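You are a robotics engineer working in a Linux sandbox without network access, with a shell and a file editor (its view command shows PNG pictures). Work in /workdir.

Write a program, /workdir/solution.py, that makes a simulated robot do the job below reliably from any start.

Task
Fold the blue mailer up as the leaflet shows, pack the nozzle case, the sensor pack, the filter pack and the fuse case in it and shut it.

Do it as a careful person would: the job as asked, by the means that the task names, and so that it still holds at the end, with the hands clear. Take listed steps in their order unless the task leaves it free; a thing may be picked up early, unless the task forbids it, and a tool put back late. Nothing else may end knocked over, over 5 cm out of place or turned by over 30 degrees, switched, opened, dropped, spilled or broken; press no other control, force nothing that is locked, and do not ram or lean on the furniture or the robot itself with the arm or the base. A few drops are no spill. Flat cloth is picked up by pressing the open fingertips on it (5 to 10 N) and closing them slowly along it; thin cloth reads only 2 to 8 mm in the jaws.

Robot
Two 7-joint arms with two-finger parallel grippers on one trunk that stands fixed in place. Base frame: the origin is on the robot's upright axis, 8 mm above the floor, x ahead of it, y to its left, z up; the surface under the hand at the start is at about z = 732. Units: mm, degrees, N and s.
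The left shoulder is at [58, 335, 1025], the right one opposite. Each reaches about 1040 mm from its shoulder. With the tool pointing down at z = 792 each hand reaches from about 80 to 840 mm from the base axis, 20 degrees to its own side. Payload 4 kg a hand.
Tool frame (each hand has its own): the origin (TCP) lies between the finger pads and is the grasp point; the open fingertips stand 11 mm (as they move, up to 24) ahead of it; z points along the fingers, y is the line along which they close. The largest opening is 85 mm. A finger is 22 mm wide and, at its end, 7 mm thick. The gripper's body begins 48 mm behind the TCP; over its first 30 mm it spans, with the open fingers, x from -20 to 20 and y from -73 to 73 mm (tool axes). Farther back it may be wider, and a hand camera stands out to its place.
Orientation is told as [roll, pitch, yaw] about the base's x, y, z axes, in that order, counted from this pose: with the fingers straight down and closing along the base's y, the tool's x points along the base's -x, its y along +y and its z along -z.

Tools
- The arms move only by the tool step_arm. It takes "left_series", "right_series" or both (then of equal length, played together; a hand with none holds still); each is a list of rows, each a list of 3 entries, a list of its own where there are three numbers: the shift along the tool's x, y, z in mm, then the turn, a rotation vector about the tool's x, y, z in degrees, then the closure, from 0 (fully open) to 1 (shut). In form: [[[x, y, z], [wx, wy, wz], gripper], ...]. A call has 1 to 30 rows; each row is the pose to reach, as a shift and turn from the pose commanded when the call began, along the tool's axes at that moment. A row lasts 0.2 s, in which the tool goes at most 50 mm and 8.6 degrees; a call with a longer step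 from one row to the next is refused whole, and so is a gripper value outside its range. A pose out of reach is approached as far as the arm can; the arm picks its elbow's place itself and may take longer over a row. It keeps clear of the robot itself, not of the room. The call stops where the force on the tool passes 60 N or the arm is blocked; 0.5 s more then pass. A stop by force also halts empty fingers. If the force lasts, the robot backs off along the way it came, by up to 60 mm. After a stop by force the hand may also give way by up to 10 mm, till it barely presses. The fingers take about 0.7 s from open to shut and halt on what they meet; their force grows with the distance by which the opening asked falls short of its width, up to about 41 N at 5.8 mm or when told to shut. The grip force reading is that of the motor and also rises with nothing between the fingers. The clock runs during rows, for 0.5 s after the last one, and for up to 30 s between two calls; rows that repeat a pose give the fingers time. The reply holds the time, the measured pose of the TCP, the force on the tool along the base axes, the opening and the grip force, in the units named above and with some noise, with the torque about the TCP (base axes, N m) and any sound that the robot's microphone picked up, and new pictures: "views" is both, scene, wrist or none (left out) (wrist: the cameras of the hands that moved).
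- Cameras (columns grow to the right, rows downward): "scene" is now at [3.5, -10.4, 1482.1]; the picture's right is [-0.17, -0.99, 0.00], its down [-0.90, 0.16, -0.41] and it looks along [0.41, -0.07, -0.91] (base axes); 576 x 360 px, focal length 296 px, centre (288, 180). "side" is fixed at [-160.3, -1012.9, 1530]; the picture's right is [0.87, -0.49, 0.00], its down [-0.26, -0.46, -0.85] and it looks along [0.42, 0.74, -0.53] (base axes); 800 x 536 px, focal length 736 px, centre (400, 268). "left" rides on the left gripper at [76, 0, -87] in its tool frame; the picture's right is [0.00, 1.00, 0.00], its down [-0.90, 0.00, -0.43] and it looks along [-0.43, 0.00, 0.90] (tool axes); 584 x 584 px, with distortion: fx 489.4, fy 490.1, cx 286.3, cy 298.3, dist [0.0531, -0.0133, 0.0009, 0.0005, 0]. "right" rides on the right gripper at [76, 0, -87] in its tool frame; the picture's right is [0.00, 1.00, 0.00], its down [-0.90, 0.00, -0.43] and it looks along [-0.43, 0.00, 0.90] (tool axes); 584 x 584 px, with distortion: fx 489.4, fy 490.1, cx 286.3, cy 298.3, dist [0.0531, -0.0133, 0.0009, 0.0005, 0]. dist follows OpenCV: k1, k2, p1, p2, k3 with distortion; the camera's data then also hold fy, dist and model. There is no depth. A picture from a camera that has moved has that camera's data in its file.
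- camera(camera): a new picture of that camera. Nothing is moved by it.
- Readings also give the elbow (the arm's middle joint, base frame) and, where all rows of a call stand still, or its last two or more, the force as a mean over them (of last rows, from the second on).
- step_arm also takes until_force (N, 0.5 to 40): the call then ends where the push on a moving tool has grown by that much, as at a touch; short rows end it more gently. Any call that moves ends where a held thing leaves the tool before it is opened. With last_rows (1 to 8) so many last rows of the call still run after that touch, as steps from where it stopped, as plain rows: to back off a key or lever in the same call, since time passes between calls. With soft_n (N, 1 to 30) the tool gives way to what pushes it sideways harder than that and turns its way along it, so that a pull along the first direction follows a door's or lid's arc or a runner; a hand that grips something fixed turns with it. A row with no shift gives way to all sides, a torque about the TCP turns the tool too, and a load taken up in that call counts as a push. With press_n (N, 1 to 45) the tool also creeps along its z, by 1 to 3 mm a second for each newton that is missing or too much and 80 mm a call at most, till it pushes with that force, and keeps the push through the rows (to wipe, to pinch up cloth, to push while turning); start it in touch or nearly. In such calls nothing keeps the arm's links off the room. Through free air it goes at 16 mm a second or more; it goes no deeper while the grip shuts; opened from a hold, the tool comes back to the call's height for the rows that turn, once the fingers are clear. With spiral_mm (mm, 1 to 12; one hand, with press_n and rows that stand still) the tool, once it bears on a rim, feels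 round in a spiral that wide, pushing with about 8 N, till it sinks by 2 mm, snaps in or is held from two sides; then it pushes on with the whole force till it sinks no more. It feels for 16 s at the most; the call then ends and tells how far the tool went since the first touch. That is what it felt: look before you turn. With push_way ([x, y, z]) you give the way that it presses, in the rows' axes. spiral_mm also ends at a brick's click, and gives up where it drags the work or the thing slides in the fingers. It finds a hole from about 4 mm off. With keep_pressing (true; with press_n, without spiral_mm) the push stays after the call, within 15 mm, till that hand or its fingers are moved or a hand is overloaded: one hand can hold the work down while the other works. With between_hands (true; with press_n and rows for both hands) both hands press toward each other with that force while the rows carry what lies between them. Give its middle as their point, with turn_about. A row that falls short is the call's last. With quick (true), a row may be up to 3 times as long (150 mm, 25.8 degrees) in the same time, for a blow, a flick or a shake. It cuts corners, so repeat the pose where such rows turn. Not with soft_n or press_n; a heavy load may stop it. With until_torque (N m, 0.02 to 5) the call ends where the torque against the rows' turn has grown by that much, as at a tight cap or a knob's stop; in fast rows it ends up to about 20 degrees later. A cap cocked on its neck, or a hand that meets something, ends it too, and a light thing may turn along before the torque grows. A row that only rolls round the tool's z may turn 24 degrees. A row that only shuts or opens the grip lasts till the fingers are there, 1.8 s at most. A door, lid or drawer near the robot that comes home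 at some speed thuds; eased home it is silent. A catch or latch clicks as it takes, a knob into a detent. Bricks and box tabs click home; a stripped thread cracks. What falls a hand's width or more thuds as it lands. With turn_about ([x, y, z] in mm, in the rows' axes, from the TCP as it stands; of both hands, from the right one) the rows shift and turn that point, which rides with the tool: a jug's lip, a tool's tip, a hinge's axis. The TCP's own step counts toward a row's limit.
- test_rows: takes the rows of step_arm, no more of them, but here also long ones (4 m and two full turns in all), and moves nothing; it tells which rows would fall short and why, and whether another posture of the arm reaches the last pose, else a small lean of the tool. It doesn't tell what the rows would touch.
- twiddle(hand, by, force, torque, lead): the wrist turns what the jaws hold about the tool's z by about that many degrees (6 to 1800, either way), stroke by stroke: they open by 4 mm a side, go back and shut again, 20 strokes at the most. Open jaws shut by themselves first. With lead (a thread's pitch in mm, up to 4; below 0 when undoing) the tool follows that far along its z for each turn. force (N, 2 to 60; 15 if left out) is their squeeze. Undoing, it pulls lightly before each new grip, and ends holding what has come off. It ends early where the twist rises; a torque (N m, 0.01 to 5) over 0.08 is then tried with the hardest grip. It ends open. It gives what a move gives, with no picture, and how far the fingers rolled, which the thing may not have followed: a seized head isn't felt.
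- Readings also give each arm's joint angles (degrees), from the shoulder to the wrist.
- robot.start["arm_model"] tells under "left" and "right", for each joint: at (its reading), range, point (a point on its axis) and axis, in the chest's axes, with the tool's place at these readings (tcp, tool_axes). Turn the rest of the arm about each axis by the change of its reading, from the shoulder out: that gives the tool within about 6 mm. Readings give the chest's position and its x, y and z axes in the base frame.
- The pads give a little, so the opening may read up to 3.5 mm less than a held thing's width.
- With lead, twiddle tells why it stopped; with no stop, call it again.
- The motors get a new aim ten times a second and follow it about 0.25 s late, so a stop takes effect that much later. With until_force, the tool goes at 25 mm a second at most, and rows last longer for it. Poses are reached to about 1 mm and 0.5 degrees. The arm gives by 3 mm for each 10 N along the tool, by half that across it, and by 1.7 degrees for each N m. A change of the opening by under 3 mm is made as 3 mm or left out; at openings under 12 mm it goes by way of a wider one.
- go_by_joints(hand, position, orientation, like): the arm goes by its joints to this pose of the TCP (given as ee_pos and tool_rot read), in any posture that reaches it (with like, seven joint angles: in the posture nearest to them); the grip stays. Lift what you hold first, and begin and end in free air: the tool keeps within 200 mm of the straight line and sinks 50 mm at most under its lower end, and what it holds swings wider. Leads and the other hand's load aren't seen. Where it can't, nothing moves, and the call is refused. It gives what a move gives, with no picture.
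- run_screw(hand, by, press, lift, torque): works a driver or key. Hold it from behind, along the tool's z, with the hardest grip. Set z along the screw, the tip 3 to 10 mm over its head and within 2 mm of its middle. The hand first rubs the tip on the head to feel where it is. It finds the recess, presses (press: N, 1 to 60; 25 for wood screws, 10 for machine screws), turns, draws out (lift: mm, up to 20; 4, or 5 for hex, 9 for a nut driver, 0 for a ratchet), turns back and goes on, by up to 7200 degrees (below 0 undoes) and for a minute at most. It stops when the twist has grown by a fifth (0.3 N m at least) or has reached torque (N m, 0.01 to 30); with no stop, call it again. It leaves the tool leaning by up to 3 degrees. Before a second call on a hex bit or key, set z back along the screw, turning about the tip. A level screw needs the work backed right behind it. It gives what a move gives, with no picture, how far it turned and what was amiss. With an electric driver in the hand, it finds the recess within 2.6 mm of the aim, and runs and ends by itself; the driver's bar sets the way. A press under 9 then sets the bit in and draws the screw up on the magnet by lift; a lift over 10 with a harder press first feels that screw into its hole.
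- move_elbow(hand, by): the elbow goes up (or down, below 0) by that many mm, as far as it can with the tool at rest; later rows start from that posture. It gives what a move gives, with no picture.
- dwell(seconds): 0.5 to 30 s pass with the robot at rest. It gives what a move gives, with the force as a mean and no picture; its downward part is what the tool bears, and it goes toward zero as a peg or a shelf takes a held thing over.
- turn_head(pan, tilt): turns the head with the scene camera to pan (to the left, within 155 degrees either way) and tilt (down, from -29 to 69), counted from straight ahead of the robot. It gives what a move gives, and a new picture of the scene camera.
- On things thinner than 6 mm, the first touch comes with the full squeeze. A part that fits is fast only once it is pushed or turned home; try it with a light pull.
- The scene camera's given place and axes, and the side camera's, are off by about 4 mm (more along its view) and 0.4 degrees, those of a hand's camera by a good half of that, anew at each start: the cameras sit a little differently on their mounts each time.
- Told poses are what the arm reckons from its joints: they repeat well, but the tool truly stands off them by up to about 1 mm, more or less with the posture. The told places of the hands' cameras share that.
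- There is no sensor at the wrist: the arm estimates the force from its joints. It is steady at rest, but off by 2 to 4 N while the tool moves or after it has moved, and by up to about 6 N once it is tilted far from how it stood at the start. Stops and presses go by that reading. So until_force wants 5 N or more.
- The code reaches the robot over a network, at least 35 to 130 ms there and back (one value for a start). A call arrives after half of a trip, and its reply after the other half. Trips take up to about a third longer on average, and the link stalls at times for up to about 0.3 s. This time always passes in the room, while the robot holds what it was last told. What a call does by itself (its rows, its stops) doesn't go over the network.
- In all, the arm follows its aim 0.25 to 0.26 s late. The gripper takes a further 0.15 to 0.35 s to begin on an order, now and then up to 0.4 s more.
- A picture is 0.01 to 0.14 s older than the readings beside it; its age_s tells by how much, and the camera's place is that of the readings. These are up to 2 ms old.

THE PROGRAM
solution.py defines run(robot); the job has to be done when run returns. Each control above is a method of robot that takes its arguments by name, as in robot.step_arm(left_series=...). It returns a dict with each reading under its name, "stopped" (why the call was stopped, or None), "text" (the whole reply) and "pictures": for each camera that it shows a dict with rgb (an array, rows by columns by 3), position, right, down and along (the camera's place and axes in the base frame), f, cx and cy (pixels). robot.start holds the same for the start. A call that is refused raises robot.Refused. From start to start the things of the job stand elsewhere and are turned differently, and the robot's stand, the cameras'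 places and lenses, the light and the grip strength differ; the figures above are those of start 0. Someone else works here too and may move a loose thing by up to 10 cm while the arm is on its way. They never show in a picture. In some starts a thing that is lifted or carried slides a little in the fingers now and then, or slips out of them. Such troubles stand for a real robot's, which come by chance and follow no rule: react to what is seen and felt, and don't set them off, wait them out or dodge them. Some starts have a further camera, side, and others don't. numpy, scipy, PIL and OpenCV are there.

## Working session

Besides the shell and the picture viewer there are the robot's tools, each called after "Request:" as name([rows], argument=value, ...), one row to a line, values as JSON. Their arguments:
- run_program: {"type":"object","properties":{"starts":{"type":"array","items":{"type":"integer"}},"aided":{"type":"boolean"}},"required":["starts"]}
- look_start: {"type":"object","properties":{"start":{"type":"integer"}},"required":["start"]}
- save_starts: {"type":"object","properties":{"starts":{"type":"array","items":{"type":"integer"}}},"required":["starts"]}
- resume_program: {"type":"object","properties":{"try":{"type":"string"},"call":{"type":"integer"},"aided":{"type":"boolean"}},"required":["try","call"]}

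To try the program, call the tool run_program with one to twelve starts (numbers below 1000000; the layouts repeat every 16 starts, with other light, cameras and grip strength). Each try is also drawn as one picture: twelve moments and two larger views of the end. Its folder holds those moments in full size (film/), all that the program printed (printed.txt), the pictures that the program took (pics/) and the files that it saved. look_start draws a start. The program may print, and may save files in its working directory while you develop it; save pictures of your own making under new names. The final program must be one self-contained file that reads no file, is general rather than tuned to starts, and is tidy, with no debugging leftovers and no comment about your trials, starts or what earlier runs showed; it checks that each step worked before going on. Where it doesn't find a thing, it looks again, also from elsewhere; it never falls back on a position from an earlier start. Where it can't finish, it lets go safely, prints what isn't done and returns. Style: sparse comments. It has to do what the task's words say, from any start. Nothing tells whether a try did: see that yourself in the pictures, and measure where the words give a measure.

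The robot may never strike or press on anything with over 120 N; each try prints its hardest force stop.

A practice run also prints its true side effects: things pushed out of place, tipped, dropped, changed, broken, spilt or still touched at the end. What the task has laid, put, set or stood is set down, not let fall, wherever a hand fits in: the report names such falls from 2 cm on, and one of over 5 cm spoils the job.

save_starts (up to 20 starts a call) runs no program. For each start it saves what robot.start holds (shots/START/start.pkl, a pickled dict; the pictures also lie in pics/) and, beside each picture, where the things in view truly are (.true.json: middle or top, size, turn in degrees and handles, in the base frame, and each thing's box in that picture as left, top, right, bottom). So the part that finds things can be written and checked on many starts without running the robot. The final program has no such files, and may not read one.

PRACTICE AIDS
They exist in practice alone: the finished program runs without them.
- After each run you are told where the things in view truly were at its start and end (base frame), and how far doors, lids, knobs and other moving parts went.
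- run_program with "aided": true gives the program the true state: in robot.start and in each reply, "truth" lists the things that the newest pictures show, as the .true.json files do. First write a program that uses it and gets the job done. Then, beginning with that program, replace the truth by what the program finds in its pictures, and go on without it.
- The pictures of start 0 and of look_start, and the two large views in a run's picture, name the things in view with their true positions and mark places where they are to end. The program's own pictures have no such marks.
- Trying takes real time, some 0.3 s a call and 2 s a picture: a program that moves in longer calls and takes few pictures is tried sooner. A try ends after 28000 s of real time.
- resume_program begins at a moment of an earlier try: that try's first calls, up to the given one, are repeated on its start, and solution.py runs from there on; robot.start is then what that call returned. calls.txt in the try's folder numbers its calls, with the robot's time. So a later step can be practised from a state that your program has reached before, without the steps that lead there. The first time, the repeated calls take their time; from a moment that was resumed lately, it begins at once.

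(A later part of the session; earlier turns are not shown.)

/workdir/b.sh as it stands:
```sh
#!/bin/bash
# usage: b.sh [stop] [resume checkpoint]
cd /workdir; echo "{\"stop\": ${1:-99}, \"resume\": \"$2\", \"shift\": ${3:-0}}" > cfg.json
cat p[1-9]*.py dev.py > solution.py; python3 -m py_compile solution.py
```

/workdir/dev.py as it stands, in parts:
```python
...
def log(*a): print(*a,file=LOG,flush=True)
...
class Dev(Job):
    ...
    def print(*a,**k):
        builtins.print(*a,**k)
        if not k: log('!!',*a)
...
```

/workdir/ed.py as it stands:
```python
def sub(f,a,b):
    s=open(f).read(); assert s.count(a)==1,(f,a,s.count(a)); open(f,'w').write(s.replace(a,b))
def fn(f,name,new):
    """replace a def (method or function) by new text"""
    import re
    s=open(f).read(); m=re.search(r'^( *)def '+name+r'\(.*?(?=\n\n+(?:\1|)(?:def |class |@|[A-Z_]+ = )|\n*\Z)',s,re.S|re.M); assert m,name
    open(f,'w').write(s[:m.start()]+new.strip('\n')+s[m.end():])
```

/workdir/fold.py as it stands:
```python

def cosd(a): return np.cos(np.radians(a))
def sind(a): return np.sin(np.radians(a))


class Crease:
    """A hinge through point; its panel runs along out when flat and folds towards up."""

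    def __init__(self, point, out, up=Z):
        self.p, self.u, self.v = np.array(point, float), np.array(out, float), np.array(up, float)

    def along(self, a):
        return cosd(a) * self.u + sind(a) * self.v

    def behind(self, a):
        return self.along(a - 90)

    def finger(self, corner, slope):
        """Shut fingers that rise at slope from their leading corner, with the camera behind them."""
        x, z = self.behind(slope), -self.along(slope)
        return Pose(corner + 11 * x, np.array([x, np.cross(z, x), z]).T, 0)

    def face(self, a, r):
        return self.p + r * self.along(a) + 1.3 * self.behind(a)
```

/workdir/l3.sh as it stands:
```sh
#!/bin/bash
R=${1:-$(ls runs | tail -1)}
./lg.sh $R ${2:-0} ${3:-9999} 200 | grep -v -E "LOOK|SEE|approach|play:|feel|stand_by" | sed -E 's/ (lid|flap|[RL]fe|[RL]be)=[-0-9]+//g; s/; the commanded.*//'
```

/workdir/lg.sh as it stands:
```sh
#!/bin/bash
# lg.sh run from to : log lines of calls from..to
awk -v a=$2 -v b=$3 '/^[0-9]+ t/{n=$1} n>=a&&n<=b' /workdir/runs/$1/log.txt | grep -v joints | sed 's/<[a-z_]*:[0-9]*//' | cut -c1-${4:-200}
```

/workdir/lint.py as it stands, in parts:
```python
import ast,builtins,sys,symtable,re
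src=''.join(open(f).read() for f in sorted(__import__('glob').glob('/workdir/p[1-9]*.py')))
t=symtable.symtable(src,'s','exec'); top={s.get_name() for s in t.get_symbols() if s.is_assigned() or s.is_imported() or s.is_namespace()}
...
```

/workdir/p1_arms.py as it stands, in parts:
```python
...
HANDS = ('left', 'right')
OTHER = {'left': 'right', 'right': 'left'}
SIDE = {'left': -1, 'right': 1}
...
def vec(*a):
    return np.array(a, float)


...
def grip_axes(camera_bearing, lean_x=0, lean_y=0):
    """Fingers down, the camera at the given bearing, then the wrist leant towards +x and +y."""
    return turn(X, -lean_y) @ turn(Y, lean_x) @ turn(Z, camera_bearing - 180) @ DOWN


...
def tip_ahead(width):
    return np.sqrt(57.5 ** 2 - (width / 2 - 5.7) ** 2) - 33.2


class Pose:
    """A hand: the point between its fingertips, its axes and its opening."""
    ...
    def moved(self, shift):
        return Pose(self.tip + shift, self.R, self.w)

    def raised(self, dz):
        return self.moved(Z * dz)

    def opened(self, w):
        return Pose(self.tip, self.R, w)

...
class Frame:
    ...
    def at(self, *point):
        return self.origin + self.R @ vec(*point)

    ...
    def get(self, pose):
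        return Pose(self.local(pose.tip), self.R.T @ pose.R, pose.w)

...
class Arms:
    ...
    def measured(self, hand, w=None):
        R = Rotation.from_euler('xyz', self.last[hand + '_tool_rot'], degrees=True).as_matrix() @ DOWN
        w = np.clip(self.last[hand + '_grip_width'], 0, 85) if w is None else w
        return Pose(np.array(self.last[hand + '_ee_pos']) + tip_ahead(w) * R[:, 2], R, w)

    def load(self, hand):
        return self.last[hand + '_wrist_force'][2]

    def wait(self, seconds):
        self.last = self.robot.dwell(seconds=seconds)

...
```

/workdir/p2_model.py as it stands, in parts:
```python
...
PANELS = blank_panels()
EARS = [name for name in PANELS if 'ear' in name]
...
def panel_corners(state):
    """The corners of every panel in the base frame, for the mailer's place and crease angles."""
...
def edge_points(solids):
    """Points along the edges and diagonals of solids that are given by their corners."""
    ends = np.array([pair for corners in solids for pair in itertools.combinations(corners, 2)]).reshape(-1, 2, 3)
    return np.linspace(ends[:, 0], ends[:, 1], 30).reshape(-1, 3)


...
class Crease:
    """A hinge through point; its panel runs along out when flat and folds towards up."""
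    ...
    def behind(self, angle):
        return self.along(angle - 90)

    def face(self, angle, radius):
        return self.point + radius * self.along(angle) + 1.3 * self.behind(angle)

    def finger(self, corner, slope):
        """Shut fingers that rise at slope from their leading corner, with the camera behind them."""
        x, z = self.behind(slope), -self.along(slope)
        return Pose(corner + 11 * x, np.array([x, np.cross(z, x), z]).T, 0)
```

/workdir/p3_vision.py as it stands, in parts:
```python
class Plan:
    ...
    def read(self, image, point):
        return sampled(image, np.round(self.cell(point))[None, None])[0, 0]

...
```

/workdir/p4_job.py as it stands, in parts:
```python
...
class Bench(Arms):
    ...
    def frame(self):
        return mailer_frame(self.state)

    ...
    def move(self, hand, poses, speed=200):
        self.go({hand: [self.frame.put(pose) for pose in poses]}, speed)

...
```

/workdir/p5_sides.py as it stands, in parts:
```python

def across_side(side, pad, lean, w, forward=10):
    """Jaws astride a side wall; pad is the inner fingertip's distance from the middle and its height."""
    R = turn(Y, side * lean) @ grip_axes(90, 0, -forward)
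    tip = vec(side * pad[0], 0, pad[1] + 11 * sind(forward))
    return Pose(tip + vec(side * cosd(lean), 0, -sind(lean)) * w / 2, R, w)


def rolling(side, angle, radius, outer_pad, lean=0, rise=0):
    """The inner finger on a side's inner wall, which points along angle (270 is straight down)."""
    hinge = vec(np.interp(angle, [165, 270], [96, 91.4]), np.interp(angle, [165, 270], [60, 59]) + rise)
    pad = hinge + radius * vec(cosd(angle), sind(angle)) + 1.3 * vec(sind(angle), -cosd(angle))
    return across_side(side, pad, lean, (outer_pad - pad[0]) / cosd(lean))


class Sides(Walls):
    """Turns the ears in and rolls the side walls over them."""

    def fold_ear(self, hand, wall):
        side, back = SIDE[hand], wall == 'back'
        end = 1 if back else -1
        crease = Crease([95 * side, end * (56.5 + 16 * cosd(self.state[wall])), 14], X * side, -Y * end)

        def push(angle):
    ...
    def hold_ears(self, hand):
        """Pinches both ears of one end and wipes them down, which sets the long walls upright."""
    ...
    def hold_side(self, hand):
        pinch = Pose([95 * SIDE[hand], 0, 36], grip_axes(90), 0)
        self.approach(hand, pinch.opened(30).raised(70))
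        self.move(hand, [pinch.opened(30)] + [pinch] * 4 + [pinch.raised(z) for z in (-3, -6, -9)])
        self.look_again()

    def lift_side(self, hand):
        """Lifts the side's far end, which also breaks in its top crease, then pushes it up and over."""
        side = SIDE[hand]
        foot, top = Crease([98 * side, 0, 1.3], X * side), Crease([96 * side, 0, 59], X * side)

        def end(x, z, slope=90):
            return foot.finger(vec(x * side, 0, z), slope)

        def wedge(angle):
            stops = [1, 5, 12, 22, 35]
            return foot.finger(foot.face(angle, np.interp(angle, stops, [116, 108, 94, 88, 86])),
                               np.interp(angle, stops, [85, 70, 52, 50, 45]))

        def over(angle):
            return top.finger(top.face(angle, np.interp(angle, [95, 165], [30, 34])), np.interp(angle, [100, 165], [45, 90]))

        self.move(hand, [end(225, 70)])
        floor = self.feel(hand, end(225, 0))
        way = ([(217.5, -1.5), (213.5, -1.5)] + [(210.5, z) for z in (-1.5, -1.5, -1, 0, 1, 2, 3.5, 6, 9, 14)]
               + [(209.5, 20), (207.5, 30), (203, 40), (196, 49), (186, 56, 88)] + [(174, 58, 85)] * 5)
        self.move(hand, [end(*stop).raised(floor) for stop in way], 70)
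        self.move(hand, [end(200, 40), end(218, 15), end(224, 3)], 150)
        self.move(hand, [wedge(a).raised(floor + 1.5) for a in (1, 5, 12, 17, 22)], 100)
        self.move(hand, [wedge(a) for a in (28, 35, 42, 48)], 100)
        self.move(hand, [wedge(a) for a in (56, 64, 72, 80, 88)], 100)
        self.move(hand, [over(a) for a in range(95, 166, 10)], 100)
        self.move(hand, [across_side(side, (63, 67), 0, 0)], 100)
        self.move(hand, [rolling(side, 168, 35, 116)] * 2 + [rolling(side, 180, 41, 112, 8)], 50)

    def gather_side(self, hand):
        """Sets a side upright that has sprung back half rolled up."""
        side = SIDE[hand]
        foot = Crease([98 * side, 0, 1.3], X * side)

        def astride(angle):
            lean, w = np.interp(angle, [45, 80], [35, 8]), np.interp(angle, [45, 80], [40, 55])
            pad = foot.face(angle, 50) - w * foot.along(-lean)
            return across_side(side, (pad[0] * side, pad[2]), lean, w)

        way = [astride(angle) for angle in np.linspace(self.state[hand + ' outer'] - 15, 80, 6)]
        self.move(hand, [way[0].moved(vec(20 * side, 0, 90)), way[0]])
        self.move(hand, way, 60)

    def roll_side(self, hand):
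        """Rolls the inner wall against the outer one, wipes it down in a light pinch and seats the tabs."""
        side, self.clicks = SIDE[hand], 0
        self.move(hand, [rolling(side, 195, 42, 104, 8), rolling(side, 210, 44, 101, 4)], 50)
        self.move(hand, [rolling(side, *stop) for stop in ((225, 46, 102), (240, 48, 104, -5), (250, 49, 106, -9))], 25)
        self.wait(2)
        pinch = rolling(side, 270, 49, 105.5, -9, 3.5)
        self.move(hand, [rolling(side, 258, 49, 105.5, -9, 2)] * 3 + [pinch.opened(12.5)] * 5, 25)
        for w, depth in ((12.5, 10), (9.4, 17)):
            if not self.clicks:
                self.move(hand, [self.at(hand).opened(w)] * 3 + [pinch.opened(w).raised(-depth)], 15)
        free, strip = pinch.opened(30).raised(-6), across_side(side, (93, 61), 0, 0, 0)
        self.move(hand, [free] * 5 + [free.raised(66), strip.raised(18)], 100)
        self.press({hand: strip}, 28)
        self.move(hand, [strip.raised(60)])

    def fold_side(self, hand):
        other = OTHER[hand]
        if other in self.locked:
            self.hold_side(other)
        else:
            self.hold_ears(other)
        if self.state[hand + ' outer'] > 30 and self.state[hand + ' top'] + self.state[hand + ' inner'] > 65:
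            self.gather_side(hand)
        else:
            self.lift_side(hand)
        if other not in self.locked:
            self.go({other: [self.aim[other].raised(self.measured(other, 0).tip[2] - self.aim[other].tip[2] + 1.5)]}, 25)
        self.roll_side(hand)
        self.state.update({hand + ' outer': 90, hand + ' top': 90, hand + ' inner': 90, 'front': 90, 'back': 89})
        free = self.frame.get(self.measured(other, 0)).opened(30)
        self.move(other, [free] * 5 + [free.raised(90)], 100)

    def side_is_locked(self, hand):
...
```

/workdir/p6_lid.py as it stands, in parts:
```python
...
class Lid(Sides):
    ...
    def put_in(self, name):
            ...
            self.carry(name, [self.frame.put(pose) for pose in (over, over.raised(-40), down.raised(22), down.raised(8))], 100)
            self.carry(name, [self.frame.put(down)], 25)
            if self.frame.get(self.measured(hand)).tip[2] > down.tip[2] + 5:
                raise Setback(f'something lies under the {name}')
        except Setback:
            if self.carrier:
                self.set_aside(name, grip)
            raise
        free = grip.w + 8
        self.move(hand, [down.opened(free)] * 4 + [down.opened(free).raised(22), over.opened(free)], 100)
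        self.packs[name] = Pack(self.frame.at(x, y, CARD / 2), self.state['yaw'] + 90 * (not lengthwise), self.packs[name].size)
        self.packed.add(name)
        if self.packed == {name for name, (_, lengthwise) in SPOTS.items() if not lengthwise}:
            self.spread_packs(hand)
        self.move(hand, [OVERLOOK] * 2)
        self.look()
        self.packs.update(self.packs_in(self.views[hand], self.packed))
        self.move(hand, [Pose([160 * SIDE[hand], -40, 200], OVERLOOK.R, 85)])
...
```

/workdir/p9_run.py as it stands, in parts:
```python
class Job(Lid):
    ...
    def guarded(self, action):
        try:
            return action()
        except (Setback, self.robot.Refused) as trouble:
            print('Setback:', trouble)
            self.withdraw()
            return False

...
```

```bash
cd /workdir && cat clash.py | head -60; ls runs/040*; grep -n -i "strip" runs/040*/solution.py 2>/dev/null | head; cat r_roll.py | head -40
```

```text
# dev: clearance between gripper poses and mailer panels
exec(open('lib.py').read()); exec(open('fold.py').read()); exec(open('model.py').read())
def panel_pts(name,step=3):
    o=np.array(PANELS[name][3],float); lo,hi=o.min(0),o.max(0)
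    g=np.array([(x,y) for x in np.arange(lo[0],hi[0]+.1,step) for y in np.arange(lo[1],hi[1]+.1,step)])
    g=g[[cv2.pointPolygonTest(o.astype(np.float32),(float(x),float(y)),False)>=0 for x,y in g]]
    e=np.vstack([np.linspace(a,b,int(np.linalg.norm(b-a)/2)+2) for a,b in zip(o,np.roll(o,-1,0))])
    g=np.vstack([g,e]); return np.c_[g,np.full(len(g),1.3)]
PP={n:panel_pts(n) for n in PANELS}
def boxes(w):
    h=w/2; d=24-tip_ahead(w); k=60+13*w/85
    B={}
    for sg in (1,-1):
        for n,(x,y0,y1,s0,s1) in dict(pad=(11,h,h+6.5,0,37.5),fol=(7,h+3,h+12.5,6.5,44),el=(14,h+3,h+31,44,60),kn=(19,h*.6+8,(h+31+k)/2,60,75-d/2),kn2=(19,10,k,75-d/2,105-d)).items():
            B[n+'+-'[sg<0]]=([-x,min(sg*y0,sg*y1),s0],[x,max(sg*y0,sg*y1),s1])
    B['palm']=([-19,-30,73-d],[19,30,105-d]); B['body']=([-38,-38,100-d],[38,38,330]); B['box']=([-58,-18,103-d],[-37,18,143-d])
    B['cam']=([38,-18,103-d],[90,18,137-d]); B['vis']=([0,-50,150-d],[80,50,180-d])
    return B
def clear(p,ang,skip=(),extra=None):
    out=[]
    P={n:folded(n,PP[n],ang) for n in PANELS}
    g=np.array([(x,y,0) for x in range(-400,401,8) for y in range(-300,401,8)],float); P['table']=g
    if extra: P.update(extra)
    for n,pts in P.items():
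        if n in skip: continue
        q=(pts-p.tip)@p.R; q[:,2]*=-1
        best=(1e9,'')
        for b,(lo,hi) in boxes(p.w).items():
            d=np.maximum(np.array(lo)-q,q-np.array(hi)); dd=np.linalg.norm(np.maximum(d,0),axis=1)+np.minimum(d.max(1),0)
            best=min(best,(dd.min(),b))
        out.append((best[0],n,best[1]))
    return sorted(out)
def show(tag,p,ang,skip=(),lim=15,extra=None):
    print(tag,np.round(p.tip).tolist(),' '.join('%s/%s:%.0f'%(n,b,d) for d,n,b in clear(p,ang,skip,extra) if d<lim))
def hand_pts(p):
    out=[]
    for lo,hi in boxes(p.w).values():
        out.append(np.array([(x,y,-s) for x in np.linspace(lo[0],hi[0],5) for y in np.linspace(lo[1],hi[1],5) for s in np.linspace(lo[2],hi[2],9)]))
    return p.tip+np.vstack(out)@p.R.T
calls.txt
film
film.png
printed.txt
solution.py
def run(robot):
    s=Job2(robot); hand='left'; side=-1
    W=lambda:print('   walls',allang(s,'front wall','back wall'))
    s.A.aim['right']=s.A.measured('right',0)
    s.go(speed=25,right=s.at('right').moved(Z*18)); rep(s.A,s.F,'eased',['right'],False); W()
    def I(a,r=42,out=100,lean=0,up=0):
        c=np.array([np.interp(a,[165,270],[96,91.4]),np.interp(a,[165,270],[60,59])+up])+r*np.array([cosd(a),sind(a)])+1.3*np.array([sind(a),-cosd(a)])
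        return jaws(side,c,lean,(out-c[0])/cosd(lean),10)
    s.go(speed=100,**{hand:jaws(side,(66,67),0,0,10)}); s.rp('turned',hand)
    s.go(speed=40,**{hand:[I(168,32,116)]*2}); s.rp('open',hand)
    s.go(speed=60,**{hand:[I(180,41,112,8)]}); s.rp('180',hand)
    s.go(speed=60,**{hand:[I(195,42,104,8),I(210,44,101,4)]}); s.rp('210',hand)
    s.go(speed=25,**{hand:[I(225,46,102,0,0),I(240,48,104,-5,0)]}); s.rp('240',hand)
    s.go(speed=25,**{hand:[I(250,49,106,-9,0)]}); s.rp('250',hand)
    s.go(speed=25,**{hand:[I(258,49,105.5,-9,2)]*2}); s.rp('258',hand)
    p=I(270,49,105.5,-9,4)
    s.go(speed=25,**{hand:[p.opened(12.5)]*3}); s.rp('pinch',hand)
    s.go(speed=25,**{hand:[p.opened(7)]*3}); s.rp('pinch',hand)
    s.go(speed=25,**{hand:[p.opened(30)]*3}); s.rp('open',hand)
    s.go(speed=100,**{hand:[p.opened(30).moved(Z*90)]}); s.rp('off',hand); s.rep('')
```

```bash
cd /workdir && cat > exp.py <<'E'
s.robot.n=246; s.aim={'left':s.measured('left',12.5),'right':s.measured('right',0)}
side=-1; hand='left'
s.state.update(pickle.load(open('/workdir/runs/066_start0/looks/238.pkl','rb'))[1])
pinch = rolling(side, 270, 49, 105.5, -9, 3.5)
free=s.at('right').opened(14)
s.move('right',[free]*6)
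s.wait(.5)
for d in (4,8,12):
    s.move(hand,[pinch.opened(12.5).raised(-d)],15)
log('again')
for k in range(2):
    s.move(hand,[pinch.opened(19).raised(-4)]*4+[pinch.opened(19).raised(2)]*2,25)
    s.move(hand,[pinch.opened(12.5).raised(2)]*4,25)
    for d in (4,10,16):
        s.move(hand,[pinch.opened(12.5).raised(-d)],15)
E
ls runs/066_start0/looks; ./b.sh 99 runs/063_start0/cp5.pkl
```

```text
228.pkl
238.pkl
259.pkl
```

Request:
resume_program(try="066_start0", call=246, aided=true)

```text
start 0: the program ran to its end; ended at 420 s after 15 calls; force stops 0; side effects: spares mailer left side is still touched; spares mailer left inner is still touched; picture: runs/067_start0/film.png
truly, at the start (base frame, mm): blue mailer middle [467.0, 47.0, 733.0], turned 112.0 degrees; nozzle case middle [592.0, 216.0, 740.0], turned -11.0 degrees; blue mailer inside top [463.0, 45.0, 735.0], turned 112.0 degrees; sensor pack middle [393.0, 386.0, 740.0], turned 128.0 degrees; filter pack middle [273.0, -236.0, 740.0], turned 61.0 degrees; fuse case middle [281.0, -355.0, 740.0], turned 57.0 degrees; blue mailer left inner wall middle [540.0, -129.0, 733.0], turned to 0.0 degrees (shut 90.0, open 0.0); blue mailer right front ear middle [499.0, 190.0, 733.0], turned to -0.0 degrees (shut 90.0, open 0.0); blue mailer left wall top middle [528.0, -100.0, 733.0], turned to 0.0 degrees (shut 90.0, open 0.0); blue mailer left outer wall middle [515.0, -70.0, 733.0], turned to -0.0 degrees (shut 90.0, open 0.0); blue mailer left back ear middle [435.0, -96.0, 733.0], turned to 0.0 degrees (shut 90.0, open 0.0); blue mailer right inner wall middle [394.0, 223.0, 733.0], turned to 0.0 degrees (shut 90.0, open 0.0); blue mailer right wall top middle [406.0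, 194.0, 733.0], turned to 0.0 degrees (shut 90.0, open 0.0); blue mailer right outer wall middle [418.0, 164.0, 733.0], turned to -0.0 degrees (shut 90.0, open 0.0); blue mailer left front ear middle [590.0, -32.0, 733.0], turned to -0.0 degrees (shut 90.0, open 0.0); blue mailer left lid wing middle [352.0, -117.0, 733.0], turned to 0.0 degrees (shut 90.0, open 0.0)
truly, at the end (base frame, mm): blue mailer middle [444.0, 0.0, 733.0], turned -91.0 degrees; nozzle case middle [628.0, 282.0, 740.0], turned -11.0 degrees; blue mailer inside top [448.0, 0.0, 735.0], turned -91.0 degrees; sensor pack middle [393.0, 386.0, 740.0], turned 128.0 degrees; filter pack middle [273.0, -236.0, 740.0], turned 61.0 degrees; fuse case middle [281.0, -355.0, 740.0], turned 57.0 degrees; blue mailer left inner wall middle [446.0, 92.0, 765.0], turned to 113.3 degrees (shut 90.0, open 0.0); blue mailer left outer wall middle [446.0, 98.0, 762.0], turned to 90.4 degrees (shut 90.0, open 0.0); blue mailer left wall top middle [446.0, 94.0, 792.0], turned to 66.5 degrees (shut 90.0, open 0.0); blue mailer left front ear middle [411.0, 95.0, 763.0], turned to 90.0 degrees (shut 90.0, open 0.0); blue mailer right front ear middle [408.0, -94.0, 763.0], turned to 90.2 degrees (shut 90.0, open 0.0); blue mailer right back ear middle [478.0, -95.0, 763.0], turned to 90.1 degrees (shut 90.0, open 0.0); blue mailer left back ear middle [481.0, 94.0, 763.0], turned to 90.0 degrees (shut 90.0, open 0.0); blue mailer right outer wall middle [442.0, -127.0, 734.0], turned to 0.9 degrees (shut 90.0, open 0.0); blue mailer right wall top middle [442.0, -159.0, 734.0], turned to 0.3 degrees (shut 90.0, open 0.0); blue mailer right inner wall middle [441.0, -190.0, 735.0], turned to 0.1 degrees (shut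 90.0, open 0.0)
truly, parts that move: blue mailer left inner wall turns from 90 (shut) to 0 (open) degrees: 0 at the start, 0 to 115 on the way, 113.3 at the end; blue mailer right front ear turns from 90 (shut) to 0 (open) degrees: -0 at the start, -0 to 90.9 on the way, 90.2 at the end; blue mailer left wall top turns from 90 (shut) to 0 (open) degrees: 0 at the start, 0 to 66.9 on the way, 66.5 at the end; blue mailer left outer wall turns from 90 (shut) to 0 (open) degrees: -0 at the start, -0 to 90.4 on the way, 90.4 at the end; blue mailer left back ear turns from 90 (shut) to 0 (open) degrees: 0 at the start, 0 to 91.2 on the way, 90 at the end; blue mailer right inner wall turns from 90 (shut) to 0 (open) degrees: 0 at the start, 0 to 0.1 on the way, 0.1 at the end; blue mailer right wall top turns from 90 (shut) to 0 (open) degrees: 0 at the start, 0 to 0.3 on the way, 0.3 at the end; blue mailer right outer wall turns from 90 (shut) to 0 (open) degrees: -0 at the start, -0 to 2.9 on the way, 0.9 at the end
```

```bash
cd /workdir && ./l3.sh | cut -c1-170
```

```text
247 t398 <module>:5 |r 95.2,-1.3,9.3 w14.0 F-1,-1,-1 M0,-0 y-1 Li=115 Lo=90 Lt=65
248 t400 wait |l -97.3,0.1,17.0 w14.5 F1,1,-0 |r 95.2,-1.3,9.3 w14.0 F-1,-1,-1 M0,-0 y-1 Li=115 Lo=90 Lt=65
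249 t401 <module>:8 |l -97.3,0.4,16.5 w14.8 F0,-1,6 M0,-0 y-1 Li=115 Lo=90 Lt=65
250 t402 <module>:8 |l -97.0,0.7,14.4 w15.2 F-1,-1,12 M0,-0 y-1 Li=115 Lo=90 Lt=65
251 t403 <module>:8 |l -96.9,0.8,11.6 w15.2 F-1,-1,15 M0,-0 y-1 Li=115 Lo=90 Lt=65
again
252 t405 <module>:11 |l -97.7,-0.2,18.6 w16.8 F-1,1,-2 M-3,-0 y-1 TILT3 Li=112 Lo=90 Lt=64 Ro=2
253 t408 <module>:12 |l -98.2,-0.5,18.8 w13.5 F-1,0,1 M-2,-1 y-1 TILT2 Li=115 Lo=90 Lt=65 Ro=2
254 t410 <module>:14 |l -97.6,-0.2,12.6 w14.8 F0,0,1 M0,-1 y-1 Li=115 Lo=90 Lt=65
255 t411 <module>:14 |l -97.3,-0.2,10.9 w15.5 F-0,-2,10 M0,-1 y-1 Li=114 Lo=90 Lt=66
256 t412 <module>:14 |l -97.5,0.3,9.2 w15.5 F-1,-3,18 M0,-1 y-1 Li=113 Lo=90 Lt=67
257 t414 <module>:11 |l -97.8,-0.1,18.1 w15.2 F-1,0,-0 M-3,-0 y-1 TILT3 Li=113 Lo=90 Lt=64 Ro=2
258 t416 <module>:12 |l -97.6,-0.0,18.3 w13.2 F0,1,0 M-2,-0 y-1 TILT3 Li=115 Lo=90 Lt=65 Ro=3
259 t418 <module>:14 |l -97.7,-0.5,12.5 w14.8 F-0,1,1 M-1,-0 y-1 TILT1 Li=115 Lo=90 Lt=65 Ro=1
260 t419 <module>:14 |l -97.8,0.2,8.0 w15.2 F-1,1,5 M-1,-0 y-1 Li=114 Lo=90 Lt=66 Ro=1
261 t420 <module>:14 |l -97.9,0.3,8.0 w15.5 F-3,-2,16 M-1,-0 y-1 Li=113 Lo=90 Lt=66 Ro=1
```

```bash
cd /workdir && cp p5_sides.py keep/p5_pinch.py
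python3 - <<'E'
from ed import *
import re
f='p5_sides.py'
s=open(f).read()
a=s.index('def across_side'); b=s.index('class Sides')
s=s[:a]+'''def capping(side, slope, depth=0):
    """Shut fingers that rise at slope, with their flat end on the top of a side wall."""
    top = Crease([96.5 * side, 0, 59], X * side)
    return top.finger(top.face(slope + 90, 13), slope).raised(-depth)


def rolling(side, angle):
    """Shut fingers on a side's inner wall, which points along angle (270 is straight down)."""
    crease = Crease([91.4 * side, -5, 59], X * side)
    return Pose(crease.face(angle, 43) + 4.7 * crease.behind(angle), grip_axes(-90, -44 * side), 0)


'''+s[b:]
open(f,'w').write(s)
sub(f,"pinch = Pose([95 * SIDE[hand], 0, 36], grip_axes(90), 0)","pinch = Pose([95 * SIDE[hand], 0, 36], grip_axes(-90), 0)")
sub(f,'''        def over(angle):
            return top.finger(top.face(angle, np.interp(angle, [95, 165], [30, 34])), np.interp(angle, [100, 165], [45, 90]))

''','')
sub(f,'''        self.move(hand, [over(a) for a in range(95, 166, 10)], 100)
        self.move(hand, [across_side(side, (63, 67), 0, 0)], 100)
        self.move(hand, [rolling(side, 168, 35, 116)] * 2 + [rolling(side, 180, 41, 112, 8)], 50)
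''','''        self.move(hand, [top.finger(top.face(*stop), 45) for stop in ((95, 28), (105, 23), (115, 19), (125, 16))], 50)
''')
fn(f,'gather_side','''
    def gather_side(self, hand):
        """Sets a side upright that has sprung back half rolled up."""
        foot = Crease([98 * SIDE[hand], 0, 1.3], X * SIDE[hand])
        stops = [(angle, 50) for angle in range(25, 86, 10)] + [(90, 52), (90, 60)]
        way = [foot.finger(foot.face(*stop), 45) for stop in stops]
        beside = way[0].moved(40 * foot.out)
        self.move(hand, [beside.raised(90), beside])
        self.move(hand, way, 60)
''')
fn(f,'roll_side','''
    def roll_side(self, hand):
        """One hand bears on the top of the side while the other rolls the inner wall in, till its tabs click."""
        side, other, self.clicks = SIDE[hand], OTHER[hand], 0
        self.move(hand, [capping(side, *stop) for stop in ((45, 0), (60, 2), (75, 6), (90, 10))], 30)
        self.move(hand, [capping(side, 76, 9)], 30)
        free = self.frame.get(self.measured(other, 0)).opened(30)
        self.move(other, [free] * 5 + [free.raised(90 - free.tip[2])], 100)
        self.move(other, [rolling(side, 180).moved(vec(-25 * side, 0, 40)), rolling(side, 180).raised(15)])
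        self.move(other, [rolling(side, angle) for angle in range(180, 241, 10)], 50)
        self.move(other, [rolling(side, angle) for angle in range(245, 276, 5)], 25)
        self.move(hand, [capping(side, 90, 11)] * 3, 15)
        self.move(other, [rolling(side, 250), rolling(side, 250).moved(vec(-110 * side, 0, 110))])
        self.move(hand, [capping(side, 90), capping(side, 90, -60)], 100)
''')
fn(f,'fold_side','''
    def fold_side(self, hand):
        other = OTHER[hand]
        if other in self.locked:
            self.hold_side(other)
        else:
            self.hold_ears(other)
        if self.state[hand + ' outer'] > 30:
            self.gather_side(hand)
        else:
            self.lift_side(hand)
        self.roll_side(hand)
        self.state.update({hand + ' outer': 90, hand + ' top': 90, hand + ' inner': 90, 'front': 90, 'back': 89})
''')
sub('p6_lid.py',"        free = grip.w + 8\n","        self.carrier, free = None, grip.w + 8\n")
E
cat > cl2.py <<'E'
# dev: hand-hand and hand-mailer clearance with the real parts
import glob
for f in sorted(glob.glob('p[1-9]*.py')): exec(open(f).read())
def boxes(w):
    h=w/2; d=24-tip_ahead(w); k=60+13*w/85
    B={}
    for sg in (1,-1):
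        for n,(x,y0,y1,s0,s1) in dict(pad=(11,h,h+6.5,0,37.5),fol=(7,h+3,h+12.5,6.5,44),el=(14,h+3,h+31,44,60),kn=(19,h*.6+8,(h+31+k)/2,60,75-d/2),kn2=(19,10,k,75-d/2,105-d)).items():
            B[n+'+-'[sg<0]]=([-x,min(sg*y0,sg*y1),s0],[x,max(sg*y0,sg*y1),s1])
    B['palm']=([-19,-30,73-d],[19,30,105-d]); B['body']=([-38,-38,100-d],[38,38,330]); B['box']=([-58,-18,103-d],[-37,18,143-d])
    B['cam']=([38,-18,103-d],[90,18,137-d]); B['vis']=([0,-50,150-d],[80,50,180-d])
    return B
def pts(p):
    return {n:p.tip+np.array([(x,y,-s) for x in np.linspace(lo[0],hi[0],7) for y in np.linspace(lo[1],hi[1],7) for s in np.linspace(lo[2],hi[2],15)])@p.R.T for n,(lo,hi) in boxes(p.w).items()}
def gaps(p,P,lim=25):
    out=[]
    for n,q in P.items():
        q=(q-p.tip)@p.R*(1,1,-1)
        out.append(min((np.linalg.norm(np.maximum(np.maximum(np.array(lo)-q,q-np.array(hi)),0),axis=1).min(),n,b) for b,(lo,hi) in boxes(p.w).items()))
    return ' '.join('%s/%s:%.0f'%(n,b,d) for d,n,b in sorted(out) if d<lim)
def mailer(**k):
    st={**dict.fromkeys(PANELS,0.),'x':0,'y':0,'z':0,'yaw':0,'front':90,'back':90,'lid':-24,**dict.fromkeys(EARS,90),**{a.replace('_',' '):b for a,b in k.items()}}
    return {n:edge_points([c]) for n,c in zip(PANELS,panel_corners(st))}
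E
python3 - <<'E'
exec(open('/workdir/cl2.py').read())
M=mailer(left_outer=90,left_top=90,left_inner=90,right_outer=90,right_top=90,right_inner=90)
for sl in (45,76,90): print('cap',sl,gaps(capping(-1,sl),M))
for tag,p,sl in [('in',rolling(-1,180).moved(vec(25,0,40)),76),('up',rolling(-1,180).raised(15),76)]+[(a,rolling(-1,a),76) for a in (180,210,240,275)]+[(275,rolling(-1,275),90),(250,rolling(-1,250),90)]:
    print(tag,p.tip.round(),gaps(p,pts(capping(-1,sl)),40),'|',gaps(p,M,20))
E
```

```text
cap 45 left outer/pad+:0 left top/pad+:0 left inner/pad+:4 left back ear/pad+:12 left front ear/pad-:12 left wing/kn2+:22
cap 76 left top/pad+:0 left outer/pad+:1 left inner/pad+:2 left back ear/pad+:15 left front ear/pad-:15 left wing/kn2+:24
cap 90 left top/pad+:0 left outer/pad+:1 left inner/pad+:1 left back ear/pad+:16 left front ear/pad-:16
in [-23.  -5. 105.]  | 
up [-48.  -5.  80.] box/kn2+:24 pad+/pad+:35 pad-/pad+:35 fol+/pad+:39 fol-/pad+:39 | 
180 [-48.  -5.  65.] box/kn2+:28 pad+/pad+:32 pad-/pad+:32 fol+/pad+:37 fol-/pad+:37 | 
210 [-51.  -5.  43.] pad+/fol+:29 pad-/fol+:29 fol-/fol+:36 fol+/fol+:36 | 
240 [-65.  -5.  25.] pad+/fol+:28 pad-/fol+:28 fol+/el+:34 fol-/el+:34 kn+/kn2+:35 kn-/kn2+:35 el+/kn+:37 el-/kn+:37 | front/body:17 lid/box:17
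275 [-89.  -5.  16.] pad+/el+:5 pad-/el+:5 fol+/el+:9 fol-/el+:9 el+/kn2+:12 el-/kn2+:12 kn+/kn2+:16 kn-/kn2+:16 palm/kn2+:27 kn2+/kn2+:29 kn2-/kn2+:29 | left back ear/pad+:0 left front ear/pad+:0 left inner/fol+:0 left outer/fol+:3 front/body:13 left top/el+:13 base/pad-:15 lid/box:18 back/box:19
275 [-89.  -5.  16.] el+/kn2+:0 el-/kn2+:0 pad+/el+:3 pad-/el+:3 kn+/kn2+:3 kn-/kn2+:3 fol+/el+:7 fol-/el+:7 palm/kn2+:12 kn2+/kn2+:13 kn2-/kn2+:13 box/vis:16 body/kn2+:28 | left back ear/pad+:0 left front ear/pad+:0 left inner/fol+:0 left outer/fol+:3 front/body:13 left top/el+:13 base/pad-:15 lid/box:18 back/box:19
250 [-71.  -5.  21.] kn+/kn2+:14 kn-/kn2+:14 el+/kn2+:18 el-/kn2+:18 pad+/el+:21 pad-/el+:21 palm/kn2+:21 kn2+/kn2+:23 kn2-/kn2+:23 fol+/el+:25 fol-/el+:25 box/kn2+:25 body/kn2+:27 | left inner/pad+:14 front/body:15 lid/box:18 left front ear/pad+:18 left back ear/pad+:18
```

```bash
cd /workdir && sed -i 's/-44 \* side/-50 * side/; s/top.face(slope + 90, 13)/top.face(slope + 90, 12)/; s/capping(side, 90, 11)/capping(side, 86, 11)/; s/\[capping(side, 90), capping(side, 90, -60)\]/[capping(side, 86), capping(side, 86, -60)]/' p5_sides.py && python3 - <<'E'
exec(open('/workdir/cl2.py').read())
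M=mailer(right_outer=90,right_top=90,right_inner=90)
for tag,p,sl in [(270,rolling(-1,270),86)]:
    print(tag,p.tip.round(),gaps(p,pts(capping(-1,sl)),30),'|',gaps(p,M,20))
E
cat > exp.py <<'E'
s.aim={h:s.measured(h,85) for h in HANDS}; s.robot.n=224
log(s.side_is_locked('left'))
s.guarded(lambda: s.fold_side('left')); log(s.side_is_locked('left'))
s.guarded(lambda: s.fold_side('right')); log(s.side_is_locked('right'))
E
./b.sh 99 runs/063_start0/cp5.pkl
```

```text
270 [-85.  -5.  16.] pad+/el+:13 pad-/el+:13 fol+/el+:17 fol-/el+:17 kn+/kn2+:18 kn-/kn2+:18 el+/kn2+:18 el-/kn2+:18 palm/kn2+:28 | left back ear/pad+:4 left front ear/pad+:4 lid/box:10 front/cam:10 back/box:10 base/kn2-:15 left outer/pad-:18
```

Request:
resume_program(try="063_start0", call=224, aided=true)

```text
start 0: the program ran to its end; ended at 444 s after 48 calls; force stops 0; side effects: none; picture: runs/068_start0/film.png
truly, at the start (base frame, mm): blue mailer middle [467.0, 47.0, 733.0], turned 112.0 degrees; nozzle case middle [592.0, 216.0, 740.0], turned -11.0 degrees; blue mailer inside top [463.0, 45.0, 735.0], turned 112.0 degrees; sensor pack middle [393.0, 386.0, 740.0], turned 128.0 degrees; filter pack middle [273.0, -236.0, 740.0], turned 61.0 degrees; fuse case middle [281.0, -355.0, 740.0], turned 57.0 degrees; blue mailer left inner wall middle [540.0, -129.0, 733.0], turned to 0.0 degrees (shut 90.0, open 0.0); blue mailer right front ear middle [499.0, 190.0, 733.0], turned to -0.0 degrees (shut 90.0, open 0.0); blue mailer left wall top middle [528.0, -100.0, 733.0], turned to 0.0 degrees (shut 90.0, open 0.0); blue mailer left outer wall middle [515.0, -70.0, 733.0], turned to -0.0 degrees (shut 90.0, open 0.0); blue mailer left back ear middle [435.0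, -96.0, 733.0], turned to 0.0 degrees (shut 90.0, open 0.0); blue mailer right inner wall middle [394.0, 223.0, 733.0], turned to 0.0 degrees (shut 90.0, open 0.0); blue mailer right wall top middle [406.0, 194.0, 733.0], turned to 0.0 degrees (shut 90.0, open 0.0); blue mailer right outer wall middle [418.0, 164.0, 733.0], turned to -0.0 degrees (shut 90.0, open 0.0); blue mailer left front ear middle [590.0, -32.0, 733.0], turned to -0.0 degrees (shut 90.0, open 0.0); blue mailer left lid wing middle [352.0, -117.0, 733.0], turned to 0.0 degrees (shut 90.0, open 0.0)
truly, at the end (base frame, mm): blue mailer middle [445.0, -70.0, 733.0], turned -91.0 degrees; nozzle case middle [628.0, 282.0, 740.0], turned -11.0 degrees; blue mailer inside top [449.0, -70.0, 735.0], turned -91.0 degrees; sensor pack middle [393.0, 386.0, 740.0], turned 128.0 degrees; filter pack middle [273.0, -236.0, 740.0], turned 61.0 degrees; fuse case middle [281.0, -355.0, 740.0], turned 57.0 degrees; blue mailer right lid wing middle [546.0, -179.0, 832.0], turned to 0.1 degrees (shut 90.0, open 0.0); blue mailer left lid wing middle [548.0, 36.0, 832.0], turned to 0.1 degrees (shut 90.0, open 0.0); blue mailer left inner wall middle [447.0, 96.0, 772.0], turned to 54.6 degrees (shut 90.0, open 0.0); blue mailer left front ear middle [411.0, 32.0, 763.0], turned to 72.8 degrees (shut 90.0, open 0.0); blue mailer right front ear middle [410.0, -164.0, 763.0], turned to 91.5 degrees (shut 90.0, open 0.0); blue mailer left back ear middle [484.0, 31.0, 764.0], turned to 72.9 degrees (shut 90.0, open 0.0); blue mailer right back ear middle [480.0, -166.0, 764.0], turned to 90.1 degrees (shut 90.0, open 0.0); blue mailer left wall top middle [447.0, 88.0, 743.0], turned to 15.7 degrees (shut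 90.0, open 0.0); blue mailer left outer wall middle [447.0, 56.0, 738.0], turned to 8.3 degrees (shut 90.0, open 0.0); blue mailer right wall top middle [444.0, -229.0, 734.0], turned to 0.1 degrees (shut 90.0, open 0.0)
truly, parts that move: blue mailer left inner wall turns from 90 (shut) to 0 (open) degrees: 0 at the start, 0 to 102 on the way, 54.6 at the end; blue mailer right front ear turns from 90 (shut) to 0 (open) degrees: -0 at the start, -0 to 91.7 on the way, 91.5 at the end; blue mailer left wall top turns from 90 (shut) to 0 (open) degrees: 0 at the start, -0.4 to 72.6 on the way, 15.7 at the end; blue mailer left outer wall turns from 90 (shut) to 0 (open) degrees: -0 at the start, -0.2 to 89.6 on the way, 8.3 at the end; blue mailer left back ear turns from 90 (shut) to 0 (open) degrees: 0 at the start, 0 to 91.1 on the way, 72.9 at the end; blue mailer right inner wall turns from 90 (shut) to 0 (open) degrees: 0 at the start, 0 to 0 on the way, -0 at the end; blue mailer right wall top turns from 90 (shut) to 0 (open) degrees: 0 at the start, 0 to 0.1 on the way, 0.1 at the end; blue mailer right outer wall turns from 90 (shut) to 0 (open) degrees: -0 at the start, -0 to 0.7 on the way, 0.6 at the end
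Setback: the mailer has moved
```

```bash
cd /workdir && ./l3.sh | cut -c1-170
```

```text
False
232 t377 hold_ears:5 |r 95.5,-1.4,17.0 w2.8 F-2,1,0 M-0,-0 y-0 back=84 front=84 Li=62 Ro=1
233 t377 press:2 |r 95.5,-1.4,17.0 w2.8 F-2,1,1 M-0,-0 y-0 back=84 front=84 Li=62 Ro=1
234 t379 press:6 |r 95.2,-1.1,8.2 w2.8 F2,-7,22 M-0,-0 y1 back=92 front=92
235 t380 press:6 |r 95.2,-1.1,8.2 w2.8 F4,-9,33 M-0,-0 y1 back=92 front=92
239 t382 gather_side:6 |l -191.8,-1.4,13.3 w0.0 F-0,-2,-0 M-1,-0 y0 back=92 front=92 Li=62 Lo=50 Lt=41
240 t386 gather_side:7 |l -107.7,0.2,53.7 w0.0 F-0,-2,2 M-1,-0 y0 Li=62 Lo=88 Lt=40
241 t389 roll_side:3 |l -100.3,0.7,61.9 w0.0 F-12,-5,25 M-1,-0 y0 Li=24 Lo=89 Lt=72
242 t390 roll_side:4 |l -98.8,1.1,60.4 w0.0 F-8,-3,20 M-1,-0 y0 Li=21 Lo=89 Lt=73
243 t392 roll_side:6 |r 93.5,-2.1,90.4 w30.0 F-1,-2,-1 M1,-0 y0 Li=22 Lo=90 Lt=72
244 t394 roll_side:7 |r -48.6,-7.4,78.7 w0.0 F1,1,3 M1,-0 y0 back=92 front=92 Li=22 Lo=90 Lt=72
245 t397 roll_side:8 |r -64.5,-7.5,23.6 w0.0 F0,-0,3 M1,-0 y0 back=92 front=92 Li=76 Lo=90 Lt=71
246 t399 roll_side:9 |r -83.6,-6.3,15.9 w0.0 F15,-0,6 M0,-0 y-1 back=92 front=92 Li=102 Lo=90 Lt=72
247 t400 roll_side:10 |l -97.7,2.2,61.3 w0.0 F-8,-3,24 M0,-0 y-1 back=91 front=91 Li=102 Lo=89 Lt=72
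248 t402 roll_side:11 |r 39.0,-6.3,130.6 w0.0 F1,-1,1 M0,-0 y-1 front=91 Li=102 Lo=90 Lt=72
249 t403 roll_side:12 |l -95.7,0.0,120.0 w0.0 F0,-0,-1 M1,-1 y-1 Li=55 Lo=52 Lt=41
False
    ~~ 258 blue mailer 443,-2,733 -> 444,-64,733 tilt 0
    >> 258 stopped in row 5 (left hand): the held thing left the tool
259 t426 hold_ears:5 |l -95.5,0.1,18.4 w2.8 F-0,-0,-0 M64,3 y-0 back=82 front=84 Li=51 Lo=7 Lt=32
260 t427 press:2 |l -95.5,0.1,18.4 w2.8 F-0,-0,-0 M64,3 y-0 back=82 front=84 Li=51 Lo=7 Lt=32
261 t428 press:6 |l -96.6,0.4,7.2 w2.8 F-5,-1,19 M65,3 y-0 back=82 front=84 Li=90
262 t429 press:6 |l -96.6,0.4,7.1 w2.8 F-7,-4,31 M65,3 y-0 back=82 front=84 Li=91
!! Setback: the mailer has moved
266 t432 withdraw:10 |r 92.1,-11.8,230.1 w83.2 F-4,-1,-0 M-1,-1 y0 back=82 front=84 Li=91
267 t434 withdraw:10 |l -161.4,-4.5,117.4 w18.8 F-1,-0,-0 M1,-1 y0 front=84 Li=55 Lo=8 Lt=16
False
```

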